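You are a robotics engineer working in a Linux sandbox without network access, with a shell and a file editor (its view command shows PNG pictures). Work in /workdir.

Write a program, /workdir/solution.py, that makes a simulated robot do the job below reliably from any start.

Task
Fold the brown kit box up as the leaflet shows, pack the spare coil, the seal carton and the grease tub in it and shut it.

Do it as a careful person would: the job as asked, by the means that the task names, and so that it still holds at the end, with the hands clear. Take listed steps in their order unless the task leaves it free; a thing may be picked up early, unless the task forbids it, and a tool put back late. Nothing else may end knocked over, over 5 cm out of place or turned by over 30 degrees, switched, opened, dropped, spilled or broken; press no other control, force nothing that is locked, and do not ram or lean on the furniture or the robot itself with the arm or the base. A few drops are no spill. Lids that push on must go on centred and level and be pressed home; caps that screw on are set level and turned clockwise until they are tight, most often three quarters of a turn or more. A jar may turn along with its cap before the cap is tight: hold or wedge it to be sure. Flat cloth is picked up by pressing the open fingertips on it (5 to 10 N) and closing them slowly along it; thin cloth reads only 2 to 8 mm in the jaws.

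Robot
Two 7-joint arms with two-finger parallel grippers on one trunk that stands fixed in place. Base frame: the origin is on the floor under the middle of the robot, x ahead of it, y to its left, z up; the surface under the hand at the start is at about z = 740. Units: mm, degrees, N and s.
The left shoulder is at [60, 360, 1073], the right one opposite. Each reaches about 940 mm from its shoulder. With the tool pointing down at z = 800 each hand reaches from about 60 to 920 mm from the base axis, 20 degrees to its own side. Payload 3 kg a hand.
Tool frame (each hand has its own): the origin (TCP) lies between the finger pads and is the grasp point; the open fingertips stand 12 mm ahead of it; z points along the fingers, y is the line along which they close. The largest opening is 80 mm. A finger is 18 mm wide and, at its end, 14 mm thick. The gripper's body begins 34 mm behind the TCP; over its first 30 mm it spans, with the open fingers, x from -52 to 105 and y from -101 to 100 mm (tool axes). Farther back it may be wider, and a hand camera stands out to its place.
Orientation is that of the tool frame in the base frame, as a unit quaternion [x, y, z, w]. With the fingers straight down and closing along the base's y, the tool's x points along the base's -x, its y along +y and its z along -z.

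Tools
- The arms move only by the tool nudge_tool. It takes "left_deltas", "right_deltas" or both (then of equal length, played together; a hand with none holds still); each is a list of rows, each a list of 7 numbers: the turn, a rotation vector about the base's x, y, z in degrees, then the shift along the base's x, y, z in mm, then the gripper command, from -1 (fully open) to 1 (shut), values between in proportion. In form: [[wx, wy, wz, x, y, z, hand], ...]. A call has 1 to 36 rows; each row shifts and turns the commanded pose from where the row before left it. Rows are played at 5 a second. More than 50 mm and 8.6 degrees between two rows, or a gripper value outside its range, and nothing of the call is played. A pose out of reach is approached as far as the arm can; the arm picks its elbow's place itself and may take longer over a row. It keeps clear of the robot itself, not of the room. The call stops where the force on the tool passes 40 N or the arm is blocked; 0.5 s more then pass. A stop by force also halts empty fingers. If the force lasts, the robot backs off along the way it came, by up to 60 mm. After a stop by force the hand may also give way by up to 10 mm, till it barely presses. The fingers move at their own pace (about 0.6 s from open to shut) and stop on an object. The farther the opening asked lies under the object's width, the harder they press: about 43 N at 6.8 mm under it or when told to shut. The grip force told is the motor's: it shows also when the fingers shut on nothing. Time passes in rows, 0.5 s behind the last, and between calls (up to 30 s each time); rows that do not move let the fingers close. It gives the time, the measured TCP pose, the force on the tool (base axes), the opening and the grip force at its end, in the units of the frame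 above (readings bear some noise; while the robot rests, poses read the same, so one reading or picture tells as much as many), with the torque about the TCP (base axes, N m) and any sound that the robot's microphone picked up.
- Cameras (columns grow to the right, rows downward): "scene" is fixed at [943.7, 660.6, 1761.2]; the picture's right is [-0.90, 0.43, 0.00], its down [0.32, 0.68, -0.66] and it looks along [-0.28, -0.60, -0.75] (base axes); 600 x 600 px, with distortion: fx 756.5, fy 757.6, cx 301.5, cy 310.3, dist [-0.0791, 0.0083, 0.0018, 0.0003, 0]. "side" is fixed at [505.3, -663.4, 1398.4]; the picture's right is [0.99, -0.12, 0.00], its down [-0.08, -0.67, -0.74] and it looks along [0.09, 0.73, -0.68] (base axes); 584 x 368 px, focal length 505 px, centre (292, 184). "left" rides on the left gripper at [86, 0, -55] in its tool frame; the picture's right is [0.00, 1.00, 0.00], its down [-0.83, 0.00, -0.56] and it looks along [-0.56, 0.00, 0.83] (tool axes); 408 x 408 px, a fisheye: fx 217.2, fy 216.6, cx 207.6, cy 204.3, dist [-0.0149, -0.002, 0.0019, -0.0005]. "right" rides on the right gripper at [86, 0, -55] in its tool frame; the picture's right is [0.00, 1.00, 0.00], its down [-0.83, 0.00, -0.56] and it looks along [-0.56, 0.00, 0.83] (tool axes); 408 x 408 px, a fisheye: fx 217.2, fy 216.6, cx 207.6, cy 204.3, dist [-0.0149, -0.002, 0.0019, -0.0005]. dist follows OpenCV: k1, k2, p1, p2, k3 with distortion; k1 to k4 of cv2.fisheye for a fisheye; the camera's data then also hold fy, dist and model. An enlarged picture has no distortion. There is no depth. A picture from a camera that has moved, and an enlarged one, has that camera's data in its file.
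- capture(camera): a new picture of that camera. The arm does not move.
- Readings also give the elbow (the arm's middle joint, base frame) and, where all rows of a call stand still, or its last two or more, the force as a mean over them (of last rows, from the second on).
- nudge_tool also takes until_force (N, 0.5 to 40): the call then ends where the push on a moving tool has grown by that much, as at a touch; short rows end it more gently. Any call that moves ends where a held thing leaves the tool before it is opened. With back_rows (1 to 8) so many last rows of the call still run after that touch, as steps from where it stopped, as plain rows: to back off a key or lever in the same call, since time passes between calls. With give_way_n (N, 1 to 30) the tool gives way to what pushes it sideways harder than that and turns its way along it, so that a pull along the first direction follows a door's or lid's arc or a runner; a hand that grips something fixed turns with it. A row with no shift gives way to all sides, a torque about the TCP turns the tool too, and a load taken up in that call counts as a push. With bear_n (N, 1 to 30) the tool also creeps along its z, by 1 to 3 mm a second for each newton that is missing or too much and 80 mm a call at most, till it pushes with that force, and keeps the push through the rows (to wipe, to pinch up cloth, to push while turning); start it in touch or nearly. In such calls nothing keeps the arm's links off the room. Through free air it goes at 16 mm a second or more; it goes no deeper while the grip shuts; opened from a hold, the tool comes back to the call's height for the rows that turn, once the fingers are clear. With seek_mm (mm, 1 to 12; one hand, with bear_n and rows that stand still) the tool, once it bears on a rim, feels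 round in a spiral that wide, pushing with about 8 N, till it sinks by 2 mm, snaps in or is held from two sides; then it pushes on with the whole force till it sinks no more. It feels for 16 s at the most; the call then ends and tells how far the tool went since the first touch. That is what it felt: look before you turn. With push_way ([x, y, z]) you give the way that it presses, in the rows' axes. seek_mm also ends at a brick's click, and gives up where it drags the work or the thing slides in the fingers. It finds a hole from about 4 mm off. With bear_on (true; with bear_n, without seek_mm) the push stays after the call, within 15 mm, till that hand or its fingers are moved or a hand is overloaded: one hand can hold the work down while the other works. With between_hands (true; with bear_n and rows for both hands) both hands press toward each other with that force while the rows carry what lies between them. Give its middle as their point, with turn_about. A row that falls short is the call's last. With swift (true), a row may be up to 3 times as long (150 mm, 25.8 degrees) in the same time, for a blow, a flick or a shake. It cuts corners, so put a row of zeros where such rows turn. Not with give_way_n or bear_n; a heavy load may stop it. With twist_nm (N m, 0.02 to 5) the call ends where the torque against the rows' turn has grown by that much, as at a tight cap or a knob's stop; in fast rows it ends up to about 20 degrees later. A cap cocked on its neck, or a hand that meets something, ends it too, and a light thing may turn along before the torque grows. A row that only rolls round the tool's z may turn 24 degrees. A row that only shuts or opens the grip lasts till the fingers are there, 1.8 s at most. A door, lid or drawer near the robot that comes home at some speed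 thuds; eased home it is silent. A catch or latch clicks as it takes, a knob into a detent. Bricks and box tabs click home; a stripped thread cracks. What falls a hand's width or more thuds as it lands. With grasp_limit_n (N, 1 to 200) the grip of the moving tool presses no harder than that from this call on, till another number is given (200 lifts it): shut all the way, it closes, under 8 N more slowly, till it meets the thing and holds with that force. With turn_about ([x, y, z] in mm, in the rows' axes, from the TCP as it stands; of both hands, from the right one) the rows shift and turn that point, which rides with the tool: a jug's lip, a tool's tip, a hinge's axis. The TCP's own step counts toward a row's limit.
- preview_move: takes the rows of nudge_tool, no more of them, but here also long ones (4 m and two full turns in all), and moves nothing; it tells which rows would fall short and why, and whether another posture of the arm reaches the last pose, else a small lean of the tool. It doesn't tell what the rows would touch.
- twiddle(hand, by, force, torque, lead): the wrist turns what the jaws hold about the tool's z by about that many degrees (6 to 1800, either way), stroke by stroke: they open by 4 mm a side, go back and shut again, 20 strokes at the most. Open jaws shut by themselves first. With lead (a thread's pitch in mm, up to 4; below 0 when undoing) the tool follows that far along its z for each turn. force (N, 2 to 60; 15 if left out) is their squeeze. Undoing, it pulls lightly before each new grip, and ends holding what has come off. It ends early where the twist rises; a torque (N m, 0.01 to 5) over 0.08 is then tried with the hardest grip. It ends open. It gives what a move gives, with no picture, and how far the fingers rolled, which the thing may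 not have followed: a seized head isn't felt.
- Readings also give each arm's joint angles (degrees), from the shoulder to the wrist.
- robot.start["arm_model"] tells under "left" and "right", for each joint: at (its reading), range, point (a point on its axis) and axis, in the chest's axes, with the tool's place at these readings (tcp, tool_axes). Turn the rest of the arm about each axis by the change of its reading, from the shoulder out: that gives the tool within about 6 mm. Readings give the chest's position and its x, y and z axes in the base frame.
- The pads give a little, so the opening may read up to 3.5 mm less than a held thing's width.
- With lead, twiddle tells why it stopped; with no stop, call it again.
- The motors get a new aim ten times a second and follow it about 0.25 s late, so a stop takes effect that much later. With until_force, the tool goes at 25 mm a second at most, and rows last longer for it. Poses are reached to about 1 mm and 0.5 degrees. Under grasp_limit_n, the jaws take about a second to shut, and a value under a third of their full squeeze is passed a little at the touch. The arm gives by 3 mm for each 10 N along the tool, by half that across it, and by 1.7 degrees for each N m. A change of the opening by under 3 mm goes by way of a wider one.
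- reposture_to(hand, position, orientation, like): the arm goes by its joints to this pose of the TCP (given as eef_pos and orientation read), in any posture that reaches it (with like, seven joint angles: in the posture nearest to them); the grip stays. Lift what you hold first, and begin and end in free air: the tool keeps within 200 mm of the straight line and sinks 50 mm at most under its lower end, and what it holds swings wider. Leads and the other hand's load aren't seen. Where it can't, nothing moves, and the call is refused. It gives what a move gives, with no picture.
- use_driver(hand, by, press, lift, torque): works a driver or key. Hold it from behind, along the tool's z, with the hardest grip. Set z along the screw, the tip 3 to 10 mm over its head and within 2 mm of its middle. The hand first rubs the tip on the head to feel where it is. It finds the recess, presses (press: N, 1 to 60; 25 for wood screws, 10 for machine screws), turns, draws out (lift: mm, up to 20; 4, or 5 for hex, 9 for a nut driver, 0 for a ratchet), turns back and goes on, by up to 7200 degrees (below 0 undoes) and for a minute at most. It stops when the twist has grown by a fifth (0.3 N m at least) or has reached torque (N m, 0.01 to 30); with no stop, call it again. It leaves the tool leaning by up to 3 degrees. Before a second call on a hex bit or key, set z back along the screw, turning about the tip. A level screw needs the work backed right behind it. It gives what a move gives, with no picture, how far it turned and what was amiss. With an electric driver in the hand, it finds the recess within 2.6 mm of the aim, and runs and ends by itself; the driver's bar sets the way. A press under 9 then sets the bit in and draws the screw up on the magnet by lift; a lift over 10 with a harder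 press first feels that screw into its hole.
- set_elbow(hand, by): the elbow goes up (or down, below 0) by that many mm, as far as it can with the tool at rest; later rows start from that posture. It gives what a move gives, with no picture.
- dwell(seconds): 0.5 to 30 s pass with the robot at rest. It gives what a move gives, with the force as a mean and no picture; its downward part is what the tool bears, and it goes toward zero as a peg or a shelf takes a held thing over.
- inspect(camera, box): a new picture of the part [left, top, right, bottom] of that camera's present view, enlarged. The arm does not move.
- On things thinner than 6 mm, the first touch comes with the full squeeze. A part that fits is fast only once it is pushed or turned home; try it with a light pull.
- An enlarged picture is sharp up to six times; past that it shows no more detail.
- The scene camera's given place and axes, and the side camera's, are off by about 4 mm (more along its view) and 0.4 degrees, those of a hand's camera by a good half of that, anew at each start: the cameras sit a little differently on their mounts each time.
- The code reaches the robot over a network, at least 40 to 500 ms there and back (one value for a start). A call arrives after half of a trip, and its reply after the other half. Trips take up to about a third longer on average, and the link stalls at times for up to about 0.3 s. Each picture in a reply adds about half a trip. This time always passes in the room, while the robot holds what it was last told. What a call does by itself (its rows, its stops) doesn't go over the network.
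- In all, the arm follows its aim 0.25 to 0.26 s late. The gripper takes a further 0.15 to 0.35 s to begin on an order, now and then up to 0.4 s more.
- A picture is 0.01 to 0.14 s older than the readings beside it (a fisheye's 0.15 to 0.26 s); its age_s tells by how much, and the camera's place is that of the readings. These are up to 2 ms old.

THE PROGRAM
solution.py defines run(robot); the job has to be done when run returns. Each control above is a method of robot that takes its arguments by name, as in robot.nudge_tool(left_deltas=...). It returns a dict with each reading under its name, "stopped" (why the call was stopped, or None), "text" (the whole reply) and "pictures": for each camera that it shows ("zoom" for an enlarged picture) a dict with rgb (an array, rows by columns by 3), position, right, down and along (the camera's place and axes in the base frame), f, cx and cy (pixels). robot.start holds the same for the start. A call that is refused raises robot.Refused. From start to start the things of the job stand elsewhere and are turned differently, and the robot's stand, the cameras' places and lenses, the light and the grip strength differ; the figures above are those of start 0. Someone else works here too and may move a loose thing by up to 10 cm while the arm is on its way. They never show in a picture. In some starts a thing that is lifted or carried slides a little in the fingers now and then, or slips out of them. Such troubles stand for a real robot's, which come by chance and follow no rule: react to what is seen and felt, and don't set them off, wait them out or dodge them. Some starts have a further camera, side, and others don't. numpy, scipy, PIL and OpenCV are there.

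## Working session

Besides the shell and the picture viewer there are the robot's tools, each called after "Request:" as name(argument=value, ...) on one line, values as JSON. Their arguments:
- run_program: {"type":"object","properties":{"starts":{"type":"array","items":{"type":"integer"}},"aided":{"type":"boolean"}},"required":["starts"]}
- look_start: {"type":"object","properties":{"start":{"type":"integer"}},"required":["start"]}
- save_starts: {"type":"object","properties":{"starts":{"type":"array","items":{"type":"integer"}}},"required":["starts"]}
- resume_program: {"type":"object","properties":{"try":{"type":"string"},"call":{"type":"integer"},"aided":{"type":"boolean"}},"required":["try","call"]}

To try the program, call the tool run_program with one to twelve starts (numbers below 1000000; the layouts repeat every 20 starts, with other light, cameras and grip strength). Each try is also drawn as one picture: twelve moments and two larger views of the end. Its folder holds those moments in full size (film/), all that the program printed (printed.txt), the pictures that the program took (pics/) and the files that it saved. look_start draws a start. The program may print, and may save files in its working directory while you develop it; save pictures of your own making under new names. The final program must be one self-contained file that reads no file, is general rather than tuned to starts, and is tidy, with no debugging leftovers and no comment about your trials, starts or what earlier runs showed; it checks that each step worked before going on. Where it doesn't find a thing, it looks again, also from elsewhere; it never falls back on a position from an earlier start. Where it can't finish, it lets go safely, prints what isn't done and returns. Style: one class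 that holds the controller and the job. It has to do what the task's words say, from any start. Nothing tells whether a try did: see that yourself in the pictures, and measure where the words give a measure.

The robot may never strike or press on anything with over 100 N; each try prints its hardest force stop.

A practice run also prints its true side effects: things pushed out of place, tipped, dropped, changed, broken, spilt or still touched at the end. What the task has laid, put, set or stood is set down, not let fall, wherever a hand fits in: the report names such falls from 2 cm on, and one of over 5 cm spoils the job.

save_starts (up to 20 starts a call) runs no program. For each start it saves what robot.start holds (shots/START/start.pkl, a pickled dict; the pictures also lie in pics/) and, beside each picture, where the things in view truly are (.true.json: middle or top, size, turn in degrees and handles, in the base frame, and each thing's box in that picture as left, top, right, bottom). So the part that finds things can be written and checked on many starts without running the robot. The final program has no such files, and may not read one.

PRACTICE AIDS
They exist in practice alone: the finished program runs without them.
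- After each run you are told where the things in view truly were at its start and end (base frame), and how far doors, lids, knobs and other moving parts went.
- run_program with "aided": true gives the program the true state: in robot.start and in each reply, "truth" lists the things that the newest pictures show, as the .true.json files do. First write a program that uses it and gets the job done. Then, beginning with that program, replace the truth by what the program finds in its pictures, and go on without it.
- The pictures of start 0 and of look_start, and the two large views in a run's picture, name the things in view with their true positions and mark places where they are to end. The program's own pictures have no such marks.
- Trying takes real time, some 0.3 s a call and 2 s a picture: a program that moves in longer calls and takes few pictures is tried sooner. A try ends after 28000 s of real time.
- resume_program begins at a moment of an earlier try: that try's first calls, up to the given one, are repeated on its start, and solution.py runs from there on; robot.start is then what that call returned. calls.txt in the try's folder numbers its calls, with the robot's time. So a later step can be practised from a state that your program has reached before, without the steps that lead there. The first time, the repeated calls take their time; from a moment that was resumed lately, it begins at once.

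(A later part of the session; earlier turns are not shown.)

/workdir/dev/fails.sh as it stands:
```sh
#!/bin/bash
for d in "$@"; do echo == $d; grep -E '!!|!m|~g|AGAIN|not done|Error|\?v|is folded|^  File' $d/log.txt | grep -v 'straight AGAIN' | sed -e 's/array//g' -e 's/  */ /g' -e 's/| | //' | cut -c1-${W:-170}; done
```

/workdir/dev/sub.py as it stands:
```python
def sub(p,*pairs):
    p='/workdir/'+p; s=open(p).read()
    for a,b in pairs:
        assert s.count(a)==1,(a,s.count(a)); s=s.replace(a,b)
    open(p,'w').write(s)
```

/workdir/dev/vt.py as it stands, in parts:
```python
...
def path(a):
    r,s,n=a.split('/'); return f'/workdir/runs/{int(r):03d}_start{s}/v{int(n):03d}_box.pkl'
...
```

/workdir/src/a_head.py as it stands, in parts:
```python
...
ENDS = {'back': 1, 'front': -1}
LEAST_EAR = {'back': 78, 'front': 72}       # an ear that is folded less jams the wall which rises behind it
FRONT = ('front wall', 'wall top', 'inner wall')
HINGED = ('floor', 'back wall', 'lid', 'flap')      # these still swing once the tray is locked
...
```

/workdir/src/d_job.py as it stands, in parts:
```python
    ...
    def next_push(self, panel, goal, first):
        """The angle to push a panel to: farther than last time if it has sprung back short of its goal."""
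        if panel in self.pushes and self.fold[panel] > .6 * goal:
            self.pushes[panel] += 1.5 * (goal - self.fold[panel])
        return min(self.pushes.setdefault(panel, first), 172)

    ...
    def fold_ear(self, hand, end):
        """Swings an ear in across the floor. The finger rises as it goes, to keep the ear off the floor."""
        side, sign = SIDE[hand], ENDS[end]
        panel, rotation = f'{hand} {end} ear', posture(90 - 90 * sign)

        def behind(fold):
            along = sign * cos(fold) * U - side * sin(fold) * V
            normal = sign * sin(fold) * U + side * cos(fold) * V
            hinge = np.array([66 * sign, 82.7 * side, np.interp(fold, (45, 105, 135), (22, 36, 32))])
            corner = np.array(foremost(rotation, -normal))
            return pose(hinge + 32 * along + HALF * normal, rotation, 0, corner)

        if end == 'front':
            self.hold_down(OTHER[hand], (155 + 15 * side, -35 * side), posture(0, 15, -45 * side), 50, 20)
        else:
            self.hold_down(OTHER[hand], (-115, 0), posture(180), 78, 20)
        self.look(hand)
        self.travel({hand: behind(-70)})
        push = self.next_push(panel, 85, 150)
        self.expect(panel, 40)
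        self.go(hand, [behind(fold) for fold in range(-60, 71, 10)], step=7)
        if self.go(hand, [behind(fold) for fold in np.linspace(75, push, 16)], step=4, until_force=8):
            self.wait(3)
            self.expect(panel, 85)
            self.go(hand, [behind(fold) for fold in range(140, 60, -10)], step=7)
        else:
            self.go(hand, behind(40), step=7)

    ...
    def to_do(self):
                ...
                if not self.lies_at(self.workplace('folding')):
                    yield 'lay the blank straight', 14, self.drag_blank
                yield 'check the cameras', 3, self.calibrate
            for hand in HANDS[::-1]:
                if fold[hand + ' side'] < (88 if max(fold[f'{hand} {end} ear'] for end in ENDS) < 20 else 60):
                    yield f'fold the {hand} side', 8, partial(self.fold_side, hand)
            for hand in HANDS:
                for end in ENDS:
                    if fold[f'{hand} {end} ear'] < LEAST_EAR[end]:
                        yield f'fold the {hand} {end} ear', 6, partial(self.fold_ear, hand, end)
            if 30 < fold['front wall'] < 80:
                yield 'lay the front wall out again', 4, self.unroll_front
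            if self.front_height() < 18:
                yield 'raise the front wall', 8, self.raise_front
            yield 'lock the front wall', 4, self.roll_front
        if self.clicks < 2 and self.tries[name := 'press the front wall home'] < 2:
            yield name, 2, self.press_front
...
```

Request:
run_program(starts=[376,381,383,390,384,386,389,395,397], aided=true)

```text
start 376: the program ran to its end; ended at 1713 s after 1107 calls; force stops 1, the hardest at 40 N; side effects: none; picture: runs/060_start376/film.png
truly, at the start (base frame, mm): brown kit box middle [399.0, -71.0, 741.0], turned -125.0 degrees; spare coil middle [670.0, 158.0, 754.0], turned -61.0 degrees; brown kit box inside top [400.0, -72.0, 743.0], turned -125.0 degrees; seal carton middle [581.0, 73.0, 753.0], turned 7.0 degrees; grease tub middle [550.0, -339.0, 754.0], turned 68.0 degrees; lifting eye middle [588.0, 307.0, 773.0], turned -90.0 degrees; sprue bush middle [528.0, 307.0, 761.0], turned -90.0 degrees; return spring middle [588.0, 367.0, 769.0], turned -90.0 degrees; brown kit box lid flap middle [610.0, -218.0, 741.0], turned to 0.0 degrees (shut 90.0, open 0.0); brown kit box right lid wing middle [492.0, -250.0, 741.0], turned to 0.0 degrees (shut 90.0, open 0.0); pin holder middle [558.0, 367.0, 754.0], turned -90.0 degrees; guide pillar middle [528.0, 367.0, 761.0], turned -90.0 degrees; brown kit box lid middle [543.0, -172.0, 741.0], turned to -0.0 degrees (shut 90.0, open 0.0); return spring middle [588.0, 427.0, 769.0], turned -90.0 degrees; locating ring middle [438.0, 302.0, 745.0], turned 90.0 degrees; guide pillar middle [528.0, 427.0, 761.0], turned -90.0 degrees
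truly, at the end (base frame, mm): brown kit box middle [423.0, -5.0, 741.0], turned -90.0 degrees; spare coil middle [452.0, 30.0, 757.0], turned 91.0 degrees; brown kit box inside top [424.0, -5.0, 743.0], turned -90.0 degrees; seal carton middle [400.0, -3.0, 756.0], turned -90.0 degrees; grease tub middle [459.0, -36.0, 756.0], turned 68.0 degrees; brown kit box right lid wing middle [427.0, -80.0, 767.0], turned to 96.9 degrees (shut 90.0, open 0.0); brown kit box right side middle [423.0, -87.0, 763.0], turned to 89.7 degrees (shut 90.0, open 0.0); brown kit box right back ear middle [489.0, -62.0, 763.0], turned to 89.3 degrees (shut 90.0, open 0.0); sprue bush middle [528.0, 307.0, 761.0], turned -90.0 degrees; brown kit box lid middle [430.0, -5.0, 783.0], turned to 93.8 degrees (shut 90.0, open 0.0); brown kit box right front ear middle [357.0, -60.0, 763.0], turned to 89.5 degrees (shut 90.0, open 0.0); lifting eye middle [588.0, 307.0, 773.0], turned -90.0 degrees; brown kit box back wall middle [493.0, -5.0, 763.0], turned to 87.1 degrees (shut 90.0, open 0.0); locating ring middle [438.0, 302.0, 745.0], turned 90.0 degrees; guide pillar middle [528.0, 367.0, 761.0], turned -90.0 degrees; brown kit box wall top middle [357.0, -5.0, 785.0], turned to 83.7 degrees (shut 90.0, open 0.0)
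truly, parts that move: brown kit box lid flap turns from 90 (shut) to 0 (open) degrees: 0 at the start, 0 to 100.9 on the way, 85.8 at the end; brown kit box right lid wing turns from 90 (shut) to 0 (open) degrees: 0 at the start, -0.1 to 164.9 on the way, 96.9 at the end; brown kit box lid turns from 90 (shut) to 0 (open) degrees: -0 at the start, -0.5 to 93.8 on the way, 93.8 at the end; brown kit box right back ear turns from 90 (shut) to 0 (open) degrees: 0 at the start, -64.7 to 147.2 on the way, 89.3 at the end; brown kit box back wall turns from 90 (shut) to 0 (open) degrees: -0 at the start, -2.8 to 90.6 on the way, 87.1 at the end; brown kit box right side turns from 90 (shut) to 0 (open) degrees: 0 at the start, 0 to 156.3 on the way, 89.7 at the end; brown kit box left back ear turns from 90 (shut) to 0 (open) degrees: 0 at the start, -65.4 to 145.3 on the way, 89.3 at the end; brown kit box left side turns from 90 (shut) to 0 (open) degrees: 0 at the start, -0.1 to 156.5 on the way, 89.8 at the end

start 381: the program ran to its end; ended at 1676 s after 1120 calls; force stops 0; side effects: none; picture: runs/060_start381/film.png
truly, at the start (base frame, mm): brown kit box middle [390.0, -89.0, 741.0], turned -114.0 degrees; spare coil middle [427.0, 167.0, 754.0], turned -111.0 degrees; brown kit box inside top [391.0, -90.0, 743.0], turned -114.0 degrees; seal carton middle [531.0, 97.0, 753.0], turned -155.0 degrees; grease tub middle [425.0, -312.0, 754.0], turned 148.0 degrees; lifting eye middle [588.0, 257.0, 773.0], turned -90.0 degrees; sprue bush middle [528.0, 257.0, 761.0], turned -90.0 degrees; brown kit box left back ear middle [514.0, -32.0, 741.0], turned to 0.0 degrees (shut 90.0, open 0.0); brown kit box left side middle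 [432.0, 5.0, 741.0], turned to 0.0 degrees (shut 90.0, open 0.0); locating ring middle [438.0, 252.0, 745.0], turned 90.0 degrees; brown kit box lid flap middle [624.0, -195.0, 741.0], turned to 0.0 degrees (shut 90.0, open 0.0); return spring middle [588.0, 317.0, 769.0], turned -90.0 degrees; brown kit box right lid wing middle [514.0, -248.0, 741.0], turned to 0.0 degrees (shut 90.0, open 0.0); guide pillar middle [528.0, 317.0, 761.0], turned -90.0 degrees; brown kit box left lid wing middle [591.0, -78.0, 741.0], turned to 0.0 degrees (shut 90.0, open 0.0); brown kit box lid middle [550.0, -162.0, 741.0], turned to -0.0 degrees (shut 90.0, open 0.0)
truly, at the end (base frame, mm): brown kit box middle [427.0, -63.0, 741.0], turned -90.0 degrees; spare coil middle [465.0, -25.0, 757.0], turned -90.0 degrees; brown kit box inside top [428.0, -63.0, 743.0], turned -90.0 degrees; seal carton middle [402.0, -62.0, 756.0], turned 90.0 degrees; grease tub middle [461.0, -93.0, 756.0], turned 148.0 degrees; brown kit box left lid wing middle [431.0, 13.0, 767.0], turned to 93.2 degrees (shut 90.0, open 0.0); brown kit box right lid wing middle [432.0, -139.0, 767.0], turned to 95.1 degrees (shut 90.0, open 0.0); brown kit box left side middle [426.0, 18.0, 763.0], turned to 90.0 degrees (shut 90.0, open 0.0); brown kit box right side middle [427.0, -145.0, 763.0], turned to 89.4 degrees (shut 90.0, open 0.0); brown kit box right back ear middle [493.0, -120.0, 763.0], turned to 89.3 degrees (shut 90.0, open 0.0); brown kit box left back ear middle [492.0, -6.0, 763.0], turned to 89.3 degrees (shut 90.0, open 0.0); brown kit box lid middle [434.0, -63.0, 783.0], turned to 93.7 degrees (shut 90.0, open 0.0); sprue bush middle [528.0, 257.0, 761.0], turned -90.0 degrees;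 brown kit box right front ear middle [361.0, -118.0, 763.0], turned to 89.5 degrees (shut 90.0, open 0.0); brown kit box left front ear middle [361.0, -9.0, 763.0], turned to 89.5 degrees (shut 90.0, open 0.0); locating ring middle [438.0, 252.0, 745.0], turned 90.0 degrees
truly, parts that move: brown kit box left back ear turns from 90 (shut) to 0 (open) degrees: 0 at the start, -71.3 to 149.1 on the way, 89.3 at the end; brown kit box left side turns from 90 (shut) to 0 (open) degrees: 0 at the start, 0 to 158.4 on the way, 90 at the end; brown kit box lid flap turns from 90 (shut) to 0 (open) degrees: 0 at the start, 0 to 102.1 on the way, 85.8 at the end; brown kit box right lid wing turns from 90 (shut) to 0 (open) degrees: 0 at the start, -0.1 to 162 on the way, 95.1 at the end; brown kit box left lid wing turns from 90 (shut) to 0 (open) degrees: 0 at the start, -0.1 to 162.5 on the way, 93.2 at the end; brown kit box lid turns from 90 (shut) to 0 (open) degrees: -0 at the start, -0.2 to 93.7 on the way, 93.7 at the end; brown kit box right back ear turns from 90 (shut) to 0 (open) degrees: 0 at the start, -60.3 to 147.5 on the way, 89.3 at the end; brown kit box back wall turns from 90 (shut) to 0 (open) degrees: -0 at the start, -3 to 90.6 on the way, 87.1 at the end

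start 383: the program ran to its end; ended at 1384 s after 1143 calls; force stops 0; side effects: none; picture: runs/060_start383/film.png
truly, at the start (base frame, mm): brown kit box middle [412.0, -26.0, 741.0], turned -23.0 degrees; spare coil middle [663.0, 337.0, 754.0], turned 160.0 degrees; brown kit box inside top [413.0, -24.0, 743.0], turned -23.0 degrees; seal carton middle [359.0, 291.0, 753.0], turned 37.0 degrees; grease tub middle [563.0, -177.0, 754.0], turned 168.0 degrees; sprue bush middle [528.0, 407.0, 761.0], turned -90.0 degrees; lifting eye middle [588.0, 407.0, 773.0], turned -90.0 degrees; guide pillar middle [528.0, 467.0, 761.0], turned -90.0 degrees; locating ring middle [438.0, 402.0, 745.0], turned 90.0 degrees; return spring middle [588.0, 467.0, 769.0], turned -90.0 degrees; core insert middle [438.0, 465.0, 751.0], turned -90.0 degrees; pin holder middle [558.0, 467.0, 754.0], turned -90.0 degrees; guide pillar middle [528.0, 527.0, 761.0], turned -90.0 degrees; brown kit box lid flap middle [511.0, 212.0, 741.0], turned to 0.0 degrees (shut 90.0, open 0.0); return spring middle [588.0, 527.0, 769.0], turned -90.0 degrees; spacer block middle [343.0, 457.0, 757.0], turned -90.0 degrees
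truly, at the end (base frame, mm): brown kit box middle [424.0, -1.0, 741.0], turned -90.0 degrees; spare coil middle [451.0, 37.0, 757.0], turned -95.0 degrees; brown kit box inside top [426.0, -1.0, 743.0], turned -90.0 degrees; seal carton middle [396.0, 2.0, 756.0], turned 90.0 degrees; grease tub middle [459.0, -31.0, 756.0], turned 79.0 degrees; brown kit box right lid wing middle [429.0, -76.0, 768.0], turned to 95.1 degrees (shut 90.0, open 0.0); brown kit box right side middle [424.0, -82.0, 763.0], turned to 89.2 degrees (shut 90.0, open 0.0); brown kit box right back ear middle [490.0, -58.0, 763.0], turned to 89.3 degrees (shut 90.0, open 0.0); brown kit box lid middle [432.0, -1.0, 784.0], turned to 93.5 degrees (shut 90.0, open 0.0); brown kit box right front ear middle [358.0, -55.0, 763.0], turned to 89.5 degrees (shut 90.0, open 0.0); brown kit box back wall middle [495.0, -1.0, 763.0], turned to 87.1 degrees (shut 90.0, open 0.0); brown kit box wall top middle [358.0, 0.0, 785.0], turned to 84.5 degrees (shut 90.0, open 0.0); sprue bush middle [528.0, 407.0, 761.0], turned -90.0 degrees; brown kit box lid flap middle [367.0, 0.0, 766.0], turned to 86.0 degrees (shut 90.0, open 0.0); brown kit box inner wall middle [362.0, 0.0, 764.0], turned to 94.5 degrees (shut 90.0, open 0.0); brown kit box front wall middle [355.0, 0.0, 763.0], turned to 89.3 degrees (shut 90.0, open 0.0)
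truly, parts that move: brown kit box lid flap turns from 90 (shut) to 0 (open) degrees: 0 at the start, 0 to 103.6 on the way, 86 at the end; brown kit box right front ear turns from 90 (shut) to 0 (open) degrees: -0 at the start, -63.5 to 149 on the way, 89.5 at the end; brown kit box lid turns from 90 (shut) to 0 (open) degrees: 0 at the start, -0.7 to 93.5 on the way, 93.5 at the end; brown kit box left lid wing turns from 90 (shut) to 0 (open) degrees: 0 at the start, -0.1 to 159.5 on the way, 92.2 at the end; brown kit box inner wall turns from 90 (shut) to 0 (open) degrees: 0 at the start, -1.4 to 110.3 on the way, 94.5 at the end; brown kit box wall top turns from 90 (shut) to 0 (open) degrees: -0 at the start, -0 to 97.8 on the way, 84.5 at the end; brown kit box right lid wing turns from 90 (shut) to 0 (open) degrees: 0 at the start, -0.1 to 163 on the way, 95.1 at the end; brown kit box right side turns from 90 (shut) to 0 (open) degrees: 0 at the start, 0 to 158.5 on the way, 89.2 at the end

start 390: the program ran to its end; ended at 1407 s after 1043 calls; force stops 0; side effects: none; picture: runs/060_start390/film.png
truly, at the start (base frame, mm): brown kit box middle [515.0, -59.0, 741.0], turned -95.0 degrees; spare coil middle [565.0, 165.0, 754.0], turned -142.0 degrees; brown kit box inside top [517.0, -59.0, 743.0], turned -95.0 degrees; seal carton middle [715.0, 163.0, 753.0], turned 172.0 degrees; grease tub middle [574.0, -288.0, 754.0], turned 76.0 degrees; sprue bush middle [628.0, 307.0, 761.0], turned -90.0 degrees; locating ring middle [538.0, 302.0, 745.0], turned 90.0 degrees; lifting eye middle [688.0, 307.0, 773.0], turned -90.0 degrees; spacer block middle [443.0, 357.0, 757.0], turned -90.0 degrees; core insert middle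 [538.0, 365.0, 751.0], turned -90.0 degrees; guide pillar middle [628.0, 367.0, 761.0], turned -90.0 degrees; brown kit box right side middle [506.0, -162.0, 741.0], turned to 0.0 degrees (shut 90.0, open 0.0); brown kit box right front ear middle [414.0, -154.0, 741.0], turned to -0.0 degrees (shut 90.0, open 0.0); brown kit box right back ear middle [596.0, -169.0, 741.0], turned to 0.0 degrees (shut 90.0, open 0.0); return spring middle [688.0, 367.0, 769.0], turned -90.0 degrees; pin holder middle [658.0, 367.0, 754.0], turned -90.0 degrees
truly, at the end (base frame, mm): brown kit box middle [442.0, -8.0, 741.0], turned -90.0 degrees; spare coil middle [472.0, 27.0, 757.0], turned 90.0 degrees; brown kit box inside top [444.0, -8.0, 743.0], turned -90.0 degrees; seal carton middle [416.0, -8.0, 756.0], turned -90.0 degrees; grease tub middle [478.0, -39.0, 756.0], turned 77.0 degrees; brown kit box right lid wing middle [447.0, -84.0, 766.0], turned to 95.6 degrees (shut 90.0, open 0.0); brown kit box right side middle [442.0, -90.0, 763.0], turned to 89.4 degrees (shut 90.0, open 0.0); brown kit box right back ear middle [508.0, -66.0, 763.0], turned to 89.5 degrees (shut 90.0, open 0.0); brown kit box lid middle [449.0, -8.0, 783.0], turned to 94.5 degrees (shut 90.0, open 0.0); brown kit box right front ear middle [376.0, -63.0, 763.0], turned to 89.5 degrees (shut 90.0, open 0.0); brown kit box back wall middle [512.0, -8.0, 763.0], turned to 87.2 degrees (shut 90.0, open 0.0); spacer block middle [443.0, 357.0, 757.0], turned -90.0 degrees; locating ring middle [538.0, 302.0, 745.0], turned 90.0 degrees; brown kit box wall top middle [376.0, -9.0, 785.0], turned to 84.2 degrees (shut 90.0, open 0.0); core insert middle [538.0, 365.0, 751.0], turned -90.0 degrees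; brown kit box lid flap middle [384.0, -9.0, 764.0], turned to 85.1 degrees (shut 90.0, open 0.0)
truly, parts that move: brown kit box right side turns from 90 (shut) to 0 (open) degrees: 0 at the start, 0 to 154.8 on the way, 89.4 at the end; brown kit box right front ear turns from 90 (shut) to 0 (open) degrees: -0 at the start, -59.6 to 147.4 on the way, 89.5 at the end; brown kit box right back ear turns from 90 (shut) to 0 (open) degrees: 0 at the start, -59.6 to 143.4 on the way, 89.5 at the end; brown kit box left front ear turns from 90 (shut) to 0 (open) degrees: -0 at the start, -63.3 to 145.8 on the way, 89.5 at the end; brown kit box front wall turns from 90 (shut) to 0 (open) degrees: -0 at the start, -0.1 to 90.6 on the way, 89.3 at the end; brown kit box left side turns from 90 (shut) to 0 (open) degrees: 0 at the start, 0 to 158.4 on the way, 89.9 at the end; brown kit box wall top turns from 90 (shut) to 0 (open) degrees: -0 at the start, -0.5 to 97.9 on the way, 84.2 at the end; brown kit box left back ear turns from 90 (shut) to 0 (open) degrees: 0 at the start, -71.4 to 146.3 on the way, 89.3 at the end

start 384: the program ran to its end; ended at 1517 s after 1272 calls; force stops 0; side effects: none; picture: runs/060_start384/film.png
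truly, at the start (base frame, mm): brown kit box middle [573.0, 26.0, 741.0], turned -104.0 degrees; spare coil middle [573.0, 183.0, 754.0], turned 146.0 degrees; brown kit box inside top [575.0, 26.0, 743.0], turned -104.0 degrees; seal carton middle [719.0, 180.0, 753.0], turned -41.0 degrees; grease tub middle [629.0, -245.0, 754.0], turned 106.0 degrees; brown kit box left front ear middle [508.0, 148.0, 741.0], turned to -0.0 degrees (shut 90.0, open 0.0); brown kit box left side middle [598.0, 126.0, 741.0], turned to 0.0 degrees (shut 90.0, open 0.0); locating ring middle [538.0, 352.0, 745.0], turned 90.0 degrees; brown kit box right side middle [549.0, -74.0, 741.0], turned to 0.0 degrees (shut 90.0, open 0.0); sprue bush middle [628.0, 357.0, 761.0], turned -90.0 degrees; brown kit box wall top middle [461.0, 54.0, 741.0], turned to -0.0 degrees (shut 90.0, open 0.0); brown kit box front wall middle [485.0, 48.0, 741.0], turned to -0.0 degrees (shut 90.0, open 0.0); brown kit box inner wall middle [437.0, 60.0, 741.0], turned to 0.0 degrees (shut 90.0, open 0.0); brown kit box right front ear middle [459.0, -52.0, 741.0], turned to -0.0 degrees (shut 90.0, open 0.0); brown kit box right back ear middle [636.0, -95.0, 741.0], turned to 0.0 degrees (shut 90.0, open 0.0); spacer block middle [443.0, 407.0, 757.0], turned -90.0 degrees
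truly, at the end (base frame, mm): brown kit box middle [447.0, -2.0, 741.0], turned -91.0 degrees; spare coil middle [485.0, 32.0, 757.0], turned -92.0 degrees; brown kit box inside top [449.0, -2.0, 743.0], turned -91.0 degrees; seal carton middle [420.0, -1.0, 756.0], turned 88.0 degrees; brown kit box right side middle [445.0, -84.0, 763.0], turned to 89.3 degrees (shut 90.0, open 0.0); brown kit box lid middle [454.0, -2.0, 783.0], turned to 94.0 degrees (shut 90.0, open 0.0); brown kit box right front ear middle [380.0, -55.0, 763.0], turned to 89.5 degrees (shut 90.0, open 0.0); brown kit box back wall middle [517.0, -4.0, 763.0], turned to 87.1 degrees (shut 90.0, open 0.0); brown kit box wall top middle [381.0, -1.0, 785.0], turned to 83.2 degrees (shut 90.0, open 0.0); locating ring middle [538.0, 352.0, 745.0], turned 90.0 degrees; brown kit box lid flap middle [389.0, -1.0, 765.0], turned to 85.6 degrees (shut 90.0, open 0.0); brown kit box inner wall middle [385.0, -1.0, 764.0], turned to 95.7 degrees (shut 90.0, open 0.0); spacer block middle [443.0, 407.0, 757.0], turned -90.0 degrees; brown kit box front wall middle [378.0, 0.0, 763.0], turned to 89.3 degrees (shut 90.0, open 0.0); sprue bush middle [628.0, 357.0, 761.0], turned -90.0 degrees; core insert middle [538.0, 415.0, 751.0], turned -90.0 degrees
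truly, parts that move: brown kit box left front ear turns from 90 (shut) to 0 (open) degrees: -0 at the start, -63.9 to 148.2 on the way, 89.5 at the end; brown kit box left side turns from 90 (shut) to 0 (open) degrees: 0 at the start, 0 to 156.5 on the way, 89.8 at the end; brown kit box right side turns from 90 (shut) to 0 (open) degrees: 0 at the start, 0 to 155.3 on the way, 89.3 at the end; brown kit box wall top turns from 90 (shut) to 0 (open) degrees: -0 at the start, -1 to 97.8 on the way, 83.2 at the end; brown kit box front wall turns from 90 (shut) to 0 (open) degrees: -0 at the start, -0.1 to 90.6 on the way, 89.3 at the end; brown kit box inner wall turns from 90 (shut) to 0 (open) degrees: 0 at the start, -1.7 to 108.6 on the way, 95.7 at the end; brown kit box right front ear turns from 90 (shut) to 0 (open) degrees: -0 at the start, -61.1 to 150.4 on the way, 89.5 at the end; brown kit box right back ear turns from 90 (shut) to 0 (open) degrees: 0 at the start, -61.1 to 145.5 on the way, 89.3 at the end

start 386: the program ran to its end; ended at 1388 s after 1134 calls; force stops 0; side effects: none; picture: runs/060_start386/film.png
truly, at the start (base frame, mm): brown kit box middle [501.0, -19.0, 741.0], turned -81.0 degrees; spare coil middle [555.0, 274.0, 754.0], turned -129.0 degrees; brown kit box inside top [503.0, -19.0, 743.0], turned -81.0 degrees; seal carton middle [448.0, 188.0, 753.0], turned 98.0 degrees; grease tub middle [731.0, -208.0, 754.0], turned 0.0 degrees; brown kit box right back ear middle [605.0, -107.0, 741.0], turned to 0.0 degrees (shut 90.0, open 0.0); brown kit box right side middle [516.0, -121.0, 741.0], turned to 0.0 degrees (shut 90.0, open 0.0); brown kit box right lid wing middle [692.0, -84.0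, 741.0], turned to 0.0 degrees (shut 90.0, open 0.0); brown kit box back wall middle [591.0, -5.0, 741.0], turned to -0.0 degrees (shut 90.0, open 0.0); brown kit box right front ear middle [425.0, -135.0, 741.0], turned to -0.0 degrees (shut 90.0, open 0.0); brown kit box lid middle [675.0, 7.0, 741.0], turned to -0.0 degrees (shut 90.0, open 0.0); brown kit box front wall middle [411.0, -32.0, 741.0], turned to -0.0 degrees (shut 90.0, open 0.0); sprue bush middle [628.0, 357.0, 761.0], turned -90.0 degrees; locating ring middle [538.0, 352.0, 745.0], turned 90.0 degrees; brown kit box wall top middle [387.0, -36.0, 741.0], turned to -0.0 degrees (shut 90.0, open 0.0); lifting eye middle [688.0, 357.0, 773.0], turned -90.0 degrees
truly, at the end (base frame, mm): brown kit box middle [445.0, -3.0, 741.0], turned -90.0 degrees; spare coil middle [483.0, 33.0, 757.0], turned -91.0 degrees; brown kit box inside top [446.0, -3.0, 743.0], turned -90.0 degrees; seal carton middle [424.0, -2.0, 756.0], turned -90.0 degrees; grease tub middle [479.0, -34.0, 756.0], turned 0.0 degrees; brown kit box right lid wing middle [449.0, -79.0, 767.0], turned to 94.5 degrees (shut 90.0, open 0.0); brown kit box right side middle [444.0, -85.0, 763.0], turned to 89.2 degrees (shut 90.0, open 0.0); brown kit box right back ear middle [510.0, -61.0, 763.0], turned to 89.4 degrees (shut 90.0, open 0.0); brown kit box lid middle [452.0, -3.0, 784.0], turned to 93.7 degrees (shut 90.0, open 0.0); brown kit box right front ear middle [379.0, -58.0, 763.0], turned to 89.5 degrees (shut 90.0, open 0.0); brown kit box back wall middle [515.0, -4.0, 763.0], turned to 87.1 degrees (shut 90.0, open 0.0); brown kit box wall top middle [379.0, -3.0, 785.0], turned to 83.7 degrees (shut 90.0, open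 0.0); locating ring middle [538.0, 352.0, 745.0], turned 90.0 degrees; brown kit box lid flap middle [387.0, -3.0, 766.0], turned to 85.8 degrees (shut 90.0, open 0.0); spacer block middle [443.0, 407.0, 757.0], turned -90.0 degrees; brown kit box inner wall middle [382.0, -3.0, 764.0], turned to 95.3 degrees (shut 90.0, open 0.0)
truly, parts that move: brown kit box right back ear turns from 90 (shut) to 0 (open) degrees: 0 at the start, -65.2 to 156.7 on the way, 89.4 at the end; brown kit box right side turns from 90 (shut) to 0 (open) degrees: 0 at the start, 0 to 156.5 on the way, 89.2 at the end; brown kit box right lid wing turns from 90 (shut) to 0 (open) degrees: 0 at the start, -0.1 to 162.1 on the way, 94.5 at the end; brown kit box back wall turns from 90 (shut) to 0 (open) degrees: -0 at the start, -3.1 to 90.6 on the way, 87.1 at the end; brown kit box right front ear turns from 90 (shut) to 0 (open) degrees: -0 at the start, -64.1 to 148.4 on the way, 89.5 at the end; brown kit box lid turns from 90 (shut) to 0 (open) degrees: -0 at the start, -0.3 to 93.7 on the way, 93.7 at the end; brown kit box front wall turns from 90 (shut) to 0 (open) degrees: -0 at the start, -0.1 to 90.6 on the way, 89.3 at the end; brown kit box wall top turns from 90 (shut) to 0 (open) degrees: -0 at the start, -0.4 to 97.9 on the way, 83.7 at the end

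start 389: the program ran to its end; ended at 1209 s after 788 calls; force stops 4, the hardest at 44 N; side effects: none; picture: runs/060_start389/film.png
truly, at the start (base frame, mm): brown kit box middle [448.0, -30.0, 741.0], turned -119.0 degrees; spare coil middle [700.0, 80.0, 754.0], turned -46.0 degrees; brown kit box inside top [450.0, -31.0, 743.0], turned -119.0 degrees; seal carton middle [676.0, 196.0, 753.0], turned 65.0 degrees; grease tub middle [482.0, -263.0, 754.0], turned 146.0 degrees; brown kit box left front ear middle [416.0, 105.0, 741.0], turned to -0.0 degrees (shut 90.0, open 0.0); locating ring middle [488.0, 352.0, 745.0], turned 90.0 degrees; brown kit box left side middle [498.0, 61.0, 741.0], turned to 0.0 degrees (shut 90.0, open 0.0); sprue bush middle [578.0, 357.0, 761.0], turned -90.0 degrees; brown kit box right lid wing middle [561.0, -197.0, 741.0], turned to 0.0 degrees (shut 90.0, open 0.0); lifting eye middle [638.0, 357.0, 773.0], turned -90.0 degrees; brown kit box lid flap middle [674.0, -153.0, 741.0], turned to 0.0 degrees (shut 90.0, open 0.0); spacer block middle [393.0, 407.0, 757.0], turned -90.0 degrees; core insert middle [488.0, 415.0, 751.0], turned -90.0 degrees; guide pillar middle [578.0, 417.0, 761.0], turned -90.0 degrees; brown kit box left back ear middle [577.0, 17.0, 741.0], turned to 0.0 degrees (shut 90.0, open 0.0)
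truly, at the end (base frame, mm): brown kit box middle [472.0, 4.0, 742.0], turned -93.0 degrees; spare coil middle [562.0, 215.0, 754.0], turned 0.0 degrees; brown kit box inside top [474.0, 4.0, 743.0], turned -93.0 degrees; seal carton middle [676.0, 196.0, 753.0], turned 65.0 degrees; grease tub middle [482.0, -263.0, 754.0], turned 146.0 degrees; locating ring middle [488.0, 352.0, 745.0], turned 90.0 degrees; sprue bush middle [578.0, 357.0, 761.0], turned -90.0 degrees; core insert middle [488.0, 415.0, 751.0], turned -90.0 degrees; lifting eye middle [638.0, 357.0, 773.0], turned -90.0 degrees; spacer block middle [393.0, 407.0, 757.0], turned -90.0 degrees; guide pillar middle [578.0, 417.0, 761.0], turned -90.0 degrees; brown kit box left side middle [477.0, 86.0, 763.0], turned to 88.5 degrees (shut 90.0, open 0.0); brown kit box right side middle [468.0, -77.0, 763.0], turned to 89.8 degrees (shut 90.0, open 0.0); return spring middle [638.0, 417.0, 769.0], turned -90.0 degrees; pin holder middle [608.0, 417.0, 754.0], turned -90.0 degrees; core insert middle [488.0, 477.0, 751.0], turned -90.0 degrees
truly, parts that move: brown kit box left front ear turns from 90 (shut) to 0 (open) degrees: -0 at the start, -58.3 to 152.9 on the way, 89.5 at the end; brown kit box left side turns from 90 (shut) to 0 (open) degrees: 0 at the start, 0 to 154.4 on the way, 88.5 at the end; brown kit box right lid wing turns from 90 (shut) to 0 (open) degrees: 0 at the start, 0 to 0.7 on the way, 0.7 at the end; brown kit box lid flap turns from 90 (shut) to 0 (open) degrees: 0 at the start, 0 to 0.1 on the way, 0.1 at the end; brown kit box left back ear turns from 90 (shut) to 0 (open) degrees: 0 at the start, -58.2 to 115.3 on the way, 60.8 at the end; brown kit box right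 back ear turns from 90 (shut) to 0 (open) degrees: 0 at the start, -63.6 to 147 on the way, 82.9 at the end; brown kit box right side turns from 90 (shut) to 0 (open) degrees: 0 at the start, 0 to 156 on the way, 89.8 at the end; brown kit box back wall turns from 90 (shut) to 0 (open) degrees: -0 at the start, -2.7 to 10.6 on the way, -0.2 at the end

start 395: the program ran to its end; ended at 1637 s after 1119 calls; force stops 0; side effects: none; picture: runs/060_start395/film.png
truly, at the start (base frame, mm): brown kit box middle [464.0, -97.0, 741.0], turned -78.0 degrees; spare coil middle [431.0, 193.0, 754.0], turned 3.0 degrees; brown kit box inside top [466.0, -96.0, 743.0], turned -78.0 degrees; seal carton middle [602.0, 189.0, 753.0], turned 127.0 degrees; grease tub middle [601.0, -243.0, 754.0], turned 30.0 degrees; brown kit box right lid wing middle [658.0, -150.0, 741.0], turned to 0.0 degrees (shut 90.0, open 0.0); brown kit box right back ear middle [573.0, -178.0, 741.0], turned to 0.0 degrees (shut 90.0, open 0.0); brown kit box right side middle [485.0, -197.0, 741.0], turned to 0.0 degrees (shut 90.0, open 0.0); brown kit box lid middle [636.0, -60.0, 741.0], turned to -0.0 degrees (shut 90.0, open 0.0); brown kit box back wall middle [553.0, -78.0, 741.0], turned to -0.0 degrees (shut 90.0, open 0.0); leaflet middle [918.0, -143.0, 873.0], turned -89.0 degrees; sprue bush middle [578.0, 307.0, 761.0], turned -90.0 degrees; brown kit box left back ear middle [531.0, 23.0, 741.0], turned to 0.0 degrees (shut 90.0, open 0.0); brown kit box lid flap middle [716.0, -43.0, 741.0], turned to 0.0 degrees (shut 90.0, open 0.0); lifting eye middle [638.0, 307.0, 773.0], turned -90.0 degrees; locating ring middle [488.0, 302.0, 745.0], turned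 90.0 degrees
truly, at the end (base frame, mm): brown kit box middle [352.0, -10.0, 787.0], turned -90.0 degrees; spare coil middle [431.0, 193.0, 754.0], turned 3.0 degrees; brown kit box inside top [354.0, -10.0, 787.0], turned -90.0 degrees; seal carton middle [577.0, 209.0, 753.0], turned -91.0 degrees; grease tub middle [601.0, -243.0, 754.0], turned 30.0 degrees; sprue bush middle [578.0, 307.0, 761.0], turned -90.0 degrees; locating ring middle [488.0, 302.0, 745.0], turned 90.0 degrees; core insert middle [488.0, 365.0, 751.0], turned -90.0 degrees; spacer block middle [393.0, 357.0, 757.0], turned -90.0 degrees; guide pillar middle [578.0, 367.0, 761.0], turned -90.0 degrees; lifting eye middle [638.0, 307.0, 773.0], turned -90.0 degrees; core insert middle [488.0, 427.0, 751.0], turned -90.0 degrees; return spring middle [638.0, 367.0, 769.0], turned -90.0 degrees; brown kit box right side middle [367.0, -92.0, 803.0], turned to 88.7 degrees (shut 90.0, open 0.0); pin holder middle [608.0, 367.0, 754.0], turned -90.0 degrees; guide pillar middle [578.0, 427.0, 761.0], turned -90.0 degrees
truly, parts that move: brown kit box right lid wing turns from 90 (shut) to 0 (open) degrees: 0 at the start, 0 to 51.5 on the way, 23.3 at the end; brown kit box right back ear turns from 90 (shut) to 0 (open) degrees: 0 at the start, -61.6 to 129.5 on the way, 84.3 at the end; brown kit box right side turns from 90 (shut) to 0 (open) degrees: 0 at the start, 0 to 155.4 on the way, 88.7 at the end; brown kit box lid turns from 90 (shut) to 0 (open) degrees: -0 at the start, -0.1 to 32.6 on the way, 10.4 at the end; brown kit box back wall turns from 90 (shut) to 0 (open) degrees: -0 at the start, -2.2 to 85 on the way, 41.2 at the end; brown kit box left back ear turns from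 90 (shut) to 0 (open) degrees: 0 at the start, -60.6 to 150.9 on the way, 85.3 at the end; brown kit box lid flap turns from 90 (shut) to 0 (open) degrees: 0 at the start, 0 to 0.3 on the way, 0.2 at the end; brown kit box right front ear turns from 90 (shut) to 0 (open) degrees: -0 at the start, -61.6 to 148.6 on the way, 89.5 at the end

start 397: the program ran to its end; ended at 1713 s after 1325 calls; force stops 0; side effects: none; picture: runs/060_start397/film.png
truly, at the start (base frame, mm): brown kit box middle [480.0, -23.0, 741.0], turned -87.0 degrees; spare coil middle [395.0, 175.0, 754.0], turned 60.0 degrees; brown kit box inside top [481.0, -23.0, 743.0], turned -87.0 degrees; seal carton middle [680.0, 170.0, 753.0], turned 151.0 degrees; grease tub middle [609.0, -229.0, 754.0], turned -6.0 degrees; lifting eye middle [638.0, 357.0, 773.0], turned -90.0 degrees; sprue bush middle [578.0, 357.0, 761.0], turned -90.0 degrees; brown kit box right lid wing middle [664.0, -105.0, 741.0], turned to 0.0 degrees (shut 90.0, open 0.0); brown kit box right back ear middle [576.0, -120.0, 741.0], turned to 0.0 degrees (shut 90.0, open 0.0); return spring middle [638.0, 417.0, 769.0], turned -90.0 degrees; guide pillar middle [578.0, 417.0, 761.0], turned -90.0 degrees; brown kit box left back ear middle [564.0, 85.0, 741.0], turned to 0.0 degrees (shut 90.0, open 0.0); brown kit box left lid wing middle [653.0, 81.0, 741.0], turned to 0.0 degrees (shut 90.0, open 0.0); locating ring middle [488.0, 352.0, 745.0], turned 90.0 degrees; pin holder middle [608.0, 417.0, 754.0], turned -90.0 degrees; brown kit box right side middle [486.0, -126.0, 741.0], turned to 0.0 degrees (shut 90.0, open 0.0)
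truly, at the end (base frame, mm): brown kit box middle [423.0, -1.0, 741.0], turned -90.0 degrees; spare coil middle [455.0, 35.0, 757.0], turned 90.0 degrees; brown kit box inside top [425.0, -1.0, 743.0], turned -90.0 degrees; seal carton middle [399.0, 1.0, 756.0], turned -90.0 degrees; grease tub middle [455.0, -33.0, 756.0], turned -7.0 degrees; brown kit box right lid wing middle [428.0, -77.0, 767.0], turned to 94.7 degrees (shut 90.0, open 0.0); brown kit box right side middle [423.0, -83.0, 763.0], turned to 89.3 degrees (shut 90.0, open 0.0); brown kit box right back ear middle [489.0, -59.0, 763.0], turned to 89.4 degrees (shut 90.0, open 0.0); brown kit box lid middle [430.0, -1.0, 783.0], turned to 93.7 degrees (shut 90.0, open 0.0); brown kit box right front ear middle [357.0, -56.0, 763.0], turned to 89.5 degrees (shut 90.0, open 0.0); brown kit box back wall middle [493.0, -1.0, 763.0], turned to 87.1 degrees (shut 90.0, open 0.0); locating ring middle [488.0, 352.0, 745.0], turned 90.0 degrees; sprue bush middle [578.0, 357.0, 761.0], turned -90.0 degrees; brown kit box wall top middle [357.0, -1.0, 785.0], turned to 81.4 degrees (shut 90.0, open 0.0); brown kit box lid flap middle [366.0, -1.0, 765.0], turned to 85.8 degrees (shut 90.0, open 0.0); brown kit box inner wall middle [361.0, -1.0, 764.0], turned to 97.5 degrees (shut 90.0, open 0.0)
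truly, parts that move: brown kit box right lid wing turns from 90 (shut) to 0 (open) degrees: 0 at the start, -0.1 to 162 on the way, 94.7 at the end; brown kit box right back ear turns from 90 (shut) to 0 (open) degrees: 0 at the start, -65.3 to 148.1 on the way, 89.4 at the end; brown kit box left back ear turns from 90 (shut) to 0 (open) degrees: 0 at the start, -62 to 134.1 on the way, 89.3 at the end; brown kit box left lid wing turns from 90 (shut) to 0 (open) degrees: 0 at the start, -0.1 to 163 on the way, 92.7 at the end; brown kit box right side turns from 90 (shut) to 0 (open) degrees: 0 at the start, 0 to 156.5 on the way, 89.3 at the end; brown kit box right front ear turns from 90 (shut) to 0 (open) degrees: -0 at the start, -65.1 to 148.3 on the way, 89.5 at the end; brown kit box left side turns from 90 (shut) to 0 (open) degrees: 0 at the start, 0 to 155.5 on the way, 89.7 at the end; brown kit box left front ear turns from 90 (shut) to 0 (open) degrees: -0 at the start, -62 to 146.6 on the way, 89.5 at the end
```

```bash
cd /workdir/runs; W=170 ../dev/fails.sh 060_start{376,381,383,390,384,386} | grep -v "~g"; for s in 384 386; do grep "push.*ear\| v[0-9]* n2.*be=" 060_start$s/log.txt | sed -n '2,8p' | cut -c1-100; done; for s in 397 395; do echo == $s; sed -n '/## fold the back wall/,$p' 060_start$s/log.txt | grep -v "lift_edge\|~g\|reset" | head -42 | cut -c1-190; done; tail -3 060_start395/log.txt | cut -c1-200
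```

```text
== 060_start376
759 ## raise the front wall AGAIN @433,-12,-1 sw-2,-6 d1,0,-0 
1278 !m lift_edge:783 stopped in row 2 (right hand): F at 40 N (the readings are from after the stop); the commanded pose is now the measured one[293. -50. 2.]sw12,8 d0,1
1284 !m release:421 a hand falls short[190. 47. 111.]sw7,7 d-1,3,-1 
1298 ## fold the flap AGAIN @337,-6,-1 sw1,-0 d-1,1,-0 
1374 ?v v33 n1 0.92 d-1,2,-1 f=12/27
1412 ?v v34 n2 0.92 d-1,1,-0 f=75/58
1447 ?v v35 n2 0.98 d1,0,-0 fl=-0/0 bw=37/37 f=74/58
1490 ?v v38 n2 0.98 d0,0,-0 f=72/58
1532 ?v v41 n2 0.98 d0,0,-0 f=71/58
The box is folded, packed and shut.
== 060_start381
294 !! INJECTED w=0.0,50.1 d0,0,0 L2,4,2 R-1,-3,22
319 ## fold the left side AGAIN @437,-58,-2 sw-0,1 d0,1,0 
731 ## raise the front wall AGAIN @439,-61,-1 sw-2,-0 d1,1,0 
1282 ## fold the flap AGAIN @337,-55,-1 sw-5,-7 d0,1,-0 
The box is folded, packed and shut.
== 060_start383
194 !! INJECTED w=49.7,0.0 d-0,-1,0 L-3,4,20 R-0,-5,1
211 ## fold the right side AGAIN @436,-1,4 sw-1,-0 d-1,0,0 
604 ## raise the front wall AGAIN @439,-4,5 sw-4,1 d0,-0,0 
883 ## fold the left wing AGAIN @336,-1,0 sw-3,0 d-0,1,-0 
The box is folded, packed and shut.
== 060_start390
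302 !! INJECTED w=0.1,50.0 d0,1,-0 L-2,5,5 R-1,-5,20
322 ## fold the left side AGAIN @501,-6,-1 sw1,1 d0,1,0 
The box is folded, packed and shut.
== 060_start384
360 ## fold the left back ear AGAIN @498,-2,0 sw3,1 d-0,-0,1 
631 ## raise the front wall AGAIN @501,-2,1 sw1,2 d-1,-0,-0 
991 ## fold the right wing AGAIN @377,0,0 sw-5,-5 d0,1,-0 
1128 ## fold the flap AGAIN @377,5,-1 sw-5,-5 d-0,0,-0 
1328 !! the grease tub has slipped out w=79.9,13.1 d-1,0,0 
1343 ## pack the grease tub AGAIN @450,6,-0 sw0,0 d-1,0,0 
1361 !! the grease tub has slipped out w=79.9,8.2 d-1,0,0 R-1,1,2
1376 ## pack the grease tub AGAIN @450,6,-0 sw0,0 d-1,-0,0 
The box is folded, packed and shut.
== 060_start386
394 ## fold the right back ear AGAIN @501,2,-0 sw1,3 d-0,-0,0 
991 ## fold the flap AGAIN @382,3,-0 sw-3,-6 d0,-0,0 
1054 ## fold the flap AGAIN @382,5,-1 sw-3,-6 d-1,0,-0 
The box is folded, packed and shut.
316    v14 n2 1.00 d-1,-0,0 ls=93/91 lfe=-35/-34 lbe=-35/-35
push left back ear 131
360    v16 n2 1.00 d-0,-0,1 lbe=75/75
push left back ear 165
406    v18 n2 1.00 d-1,-0,0 lbe=90/90
push left front ear 150
push right back ear 150
252    v10 n2 0.99 d0,-1,1 ls=94/91 lfe=-34/-33 lbe=-34/-33
push left back ear 150
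301    v12 n2 0.99 d-0,-0,1 lbe=83/83
push left front ear 150
push right back ear 131
394    v16 n2 1.00 d-0,-0,0 rbe=75/76
push right back ear 164
== 397
864 ## fold the back wall @459,1,1 sw-2,-1 | | d0,-0,0 
886 fold_back_wall:995 | fl=83 lbe=89 l=6 rbe=89 | d9,1,0 L1,0,2
896 fold_back_wall:997 | fl=44 lbe=85 rbe=86 | d2,0,0 
901 fold_back_wall:999 | fl=39 | d2,1,0 
909    v28 n2 0.98 d1,1,-0 fl=40/39 bw=4/0
917 ## fold the left wing @335,0,0 sw-3,-3 | | d1,1,-0 
937 hold_down:390 | bw=-3 fl=42 | d1,-0,-0 
972    v29 n1 0.94 d2,5,-1 lw=18/22
push left wing 164
980 overfold:805 | lw=90 | d2,6,-1 L0,5,2 R-4,-4,21
984 overfold:807 | lw=163 | d2,6,-1 L-0,3,3 R-4,-3,20
993 overfold:809 | lw=96 | d2,6,-1 R-4,-4,21
998 release:421 | bw=0 fl=38 l=3 | d1,6,-1 
1001    v30 n2 0.98 d1,1,-0 lw=101/96
1008 ## fold the right wing @337,-2,0 sw-3,-3 | | d1,1,-0 
1025 hold_down:390 | bw=-3 fl=41 lw=93 | d1,0,1 
1062    v31 n1 0.84 d2,-5,0 rw=18/23
push right wing 164
1076 overfold:805 | rw=90 | d2,-5,0 L-3,3,19 R-1,-5,2
1081 overfold:807 | rw=162 | d2,-5,0 L-4,3,19 R-0,-3,2
1090 overfold:809 | rw=96 | d3,-5,0 L-3,3,20
1095 release:421 | bw=0 fl=38 | d2,-5,0 
1098    v32 n2 0.99 d1,1,-0 rw=101/96
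1105 ## fold the flap @338,-1,0 sw-3,-3 | | d1,1,-0 
1126 bear:382 | bw=-3 fl=41 | d2,1,-0 L-2,1,7
1165    v33 n1 0.91 d1,-5,1 f=0/1
1168 release:421 | bw=1 fl=37 | d2,-5,1 
1170    v34 n2 0.98 d0,1,-0
1177 ## fold the flap AGAIN @336,2,-1 sw-3,-3 | | d0,1,-0 
1192 hold_down:390 | bw=-2 fl=40 | d1,1,-0 
1229    v35 n1 0.93 d1,-5,1 f=5/8
1232 release:421 | bw=13 fl=24 | d1,-4,1 
1235 look:692 | bw=37 fl=0 | d1,-5,1 
1235    v36 n2 0.99 d0,0,-0
1246 ## fold the back wall AGAIN @336,5,-2 sw-3,-3 | | d0,0,-0 
1253 seize_front_wall:979 | bw=34 | d0,0,-0 
1268 fold_back_wall:995 | bw=-1 fl=85 lbe=89 rbe=89 | d3,-1,1 
1278 fold_back_wall:997 | fl=43 lbe=85 rbe=86 | d0,0,0 
1282 fold_back_wall:999 | wt=81 | d0,1,0 
1290    v37 n2 0.98 d1,1,-0 fl=42/42 bw=2/-0
1295 ## fold the flap AGAIN @334,0,0 sw-3,-1 | | d1,1,-0 
1308 hold_down:390 | bw=-4 | d1,1,-0 L-0,0,3
== 395
790 ## fold the back wall @473,-15,3 sw-0,-2 | | d-1,0,0 
813 fold_back_wall:995 | bw=-32 fl=57 l=33 rbe=79 rs=88 | d68,-2,0 L-11,1,29
823 fold_back_wall:997 | bw=0 fl=44 l=11 rbe=85 | d1,-1,1 
828 fold_back_wall:999 | fl=40 | d2,-0,1 
836    v25 n2 0.90 d0,-1,1 fl=41/40 bw=9/0
843 ## fold the left wing @337,-9,0 sw-3,-2 | | d0,-1,1 
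862 hold_down:389 | bw=-5 fl=44 | d-1,0,-0 
864 hold_down:390 | bw=-8 fl=47 | d-1,-1,1 
904    v26 n1 0.76 d0,12,-3 lw=18/24
904 !! the box is not where it was w=80.1,39.6 | | d0,12,-3 R-4,-4,21
912 release:421 | bw=23 fl=14 | d-1,13,-3 
914 release:421 | bw=36 fl=0 | d-1,13,-3 
923    v27 n2 0.98 d-2,0,0
923 ## fold the back wall AGAIN @338,-12,1 sw-1,2 | | d-2,0,0 
946 fold_back_wall:995 | bw=-1 fl=85 lbe=89 | d1,-2,0 
956 fold_back_wall:997 | fl=43 lbe=86 | d1,-2,0 
968    v28 n2 0.99 d-1,-1,0 fl=41/41 bw=2/-0
972 ## fold the left wing AGAIN @336,-11,-0 sw-3,2 | | d-1,-1,0 
976 hold_down:389 | bw=-5 | d-0,0,0 
978 hold_down:390 | bw=-8 fl=47 | d0,1,-1 
986    v29 n1 0.81 d1,12,-2
push left wing 164
999 overfold:805 | lw=97 | d1,12,-2 L-1,5,1 R-5,-2,21
1003 overfold:807 | lw=166 | d1,12,-2 L1,2,1 R-5,-2,20
1013 overfold:809 | lw=98 | d1,12,-2 R-5,-2,20
1018 release:421 | bw=23 fl=14 l=8 | d-1,12,-2 
1020 look:692 | bw=37 fl=0 | d-1,12,-1 
1020 ?v v30 n2 0.93 d-2,-0,1 lw=31/98
1030 ## fold the back wall AGAIN @337,-11,-1 sw-3,3 | | d-2,-0,1 
1049 fold_back_wall:995 | bw=-0 fl=85 lbe=89 | d2,-1,0 L1,-0,2
1059 fold_back_wall:997 | fl=43 lbe=86 | d1,-2,0 
1072 ?v v31 n2 0.97 d0,0,0 fl=42/41 bw=3/0 lw=53/98
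1076 ## fold the left wing AGAIN @336,-12,-0 sw-3,2 | | d0,0,0 
1079 hold_down:389 | bw=-4 | d-0,0,0 
1081 hold_down:390 | bw=-8 fl=48 | d0,0,0 
1089    v32 n1 0.86 d1,12,-2
push left wing 164
1102 overfold:805 | lw=102 | d1,12,-2 R-7,-2,23
1106 overfold:807 | lw=166 | d1,12,-2 L-1,2,2 R-5,-2,21
1115 overfold:809 | lw=100 | d1,12,-2 R-6,-3,21
1120 release:421 | bw=23 fl=15 | d0,12,-2 
1122 look:692 | bw=38 fl=0 | d-1,12,-2 
reset right [13.  2.] -2
The job is not done. Could not fold the right wing, nor do what follows it: too many.
1637 END | fl=41 fw=89 iw=99 lbe=85 lfe=90 ls=90 lw=92 l=10 rbe=84 rfe=90 rs=89 rw=23 wt=80 | d-0,-0,0 
```

```bash
cd /workdir; python3 - <<'E'
import sys; sys.path.insert(0,'dev')
from sub import sub
sub('src/d_job.py',("self.next_push(panel, 85, 150)","self.next_push(panel, 85, EAR_PUSH[end])"),("LEAST_EAR[end]","EAR_LEAST[end]"))
sub('src/a_head.py',("LEAST_EAR = {'back': 78, 'front': 72}       # an ear that is folded less jams the wall which rises behind it\n",
"EAR_PUSH = {'back': 156, 'front': 150}      # how far an ear is pushed at first\nEAR_LEAST = {'back': 80, 'front': 72}       # an ear that rests short of this jams the wall behind it\n"))
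E
dev/build.sh dev/e.py; awk 'length>120' src/*.py
```

```text
(no output)
```

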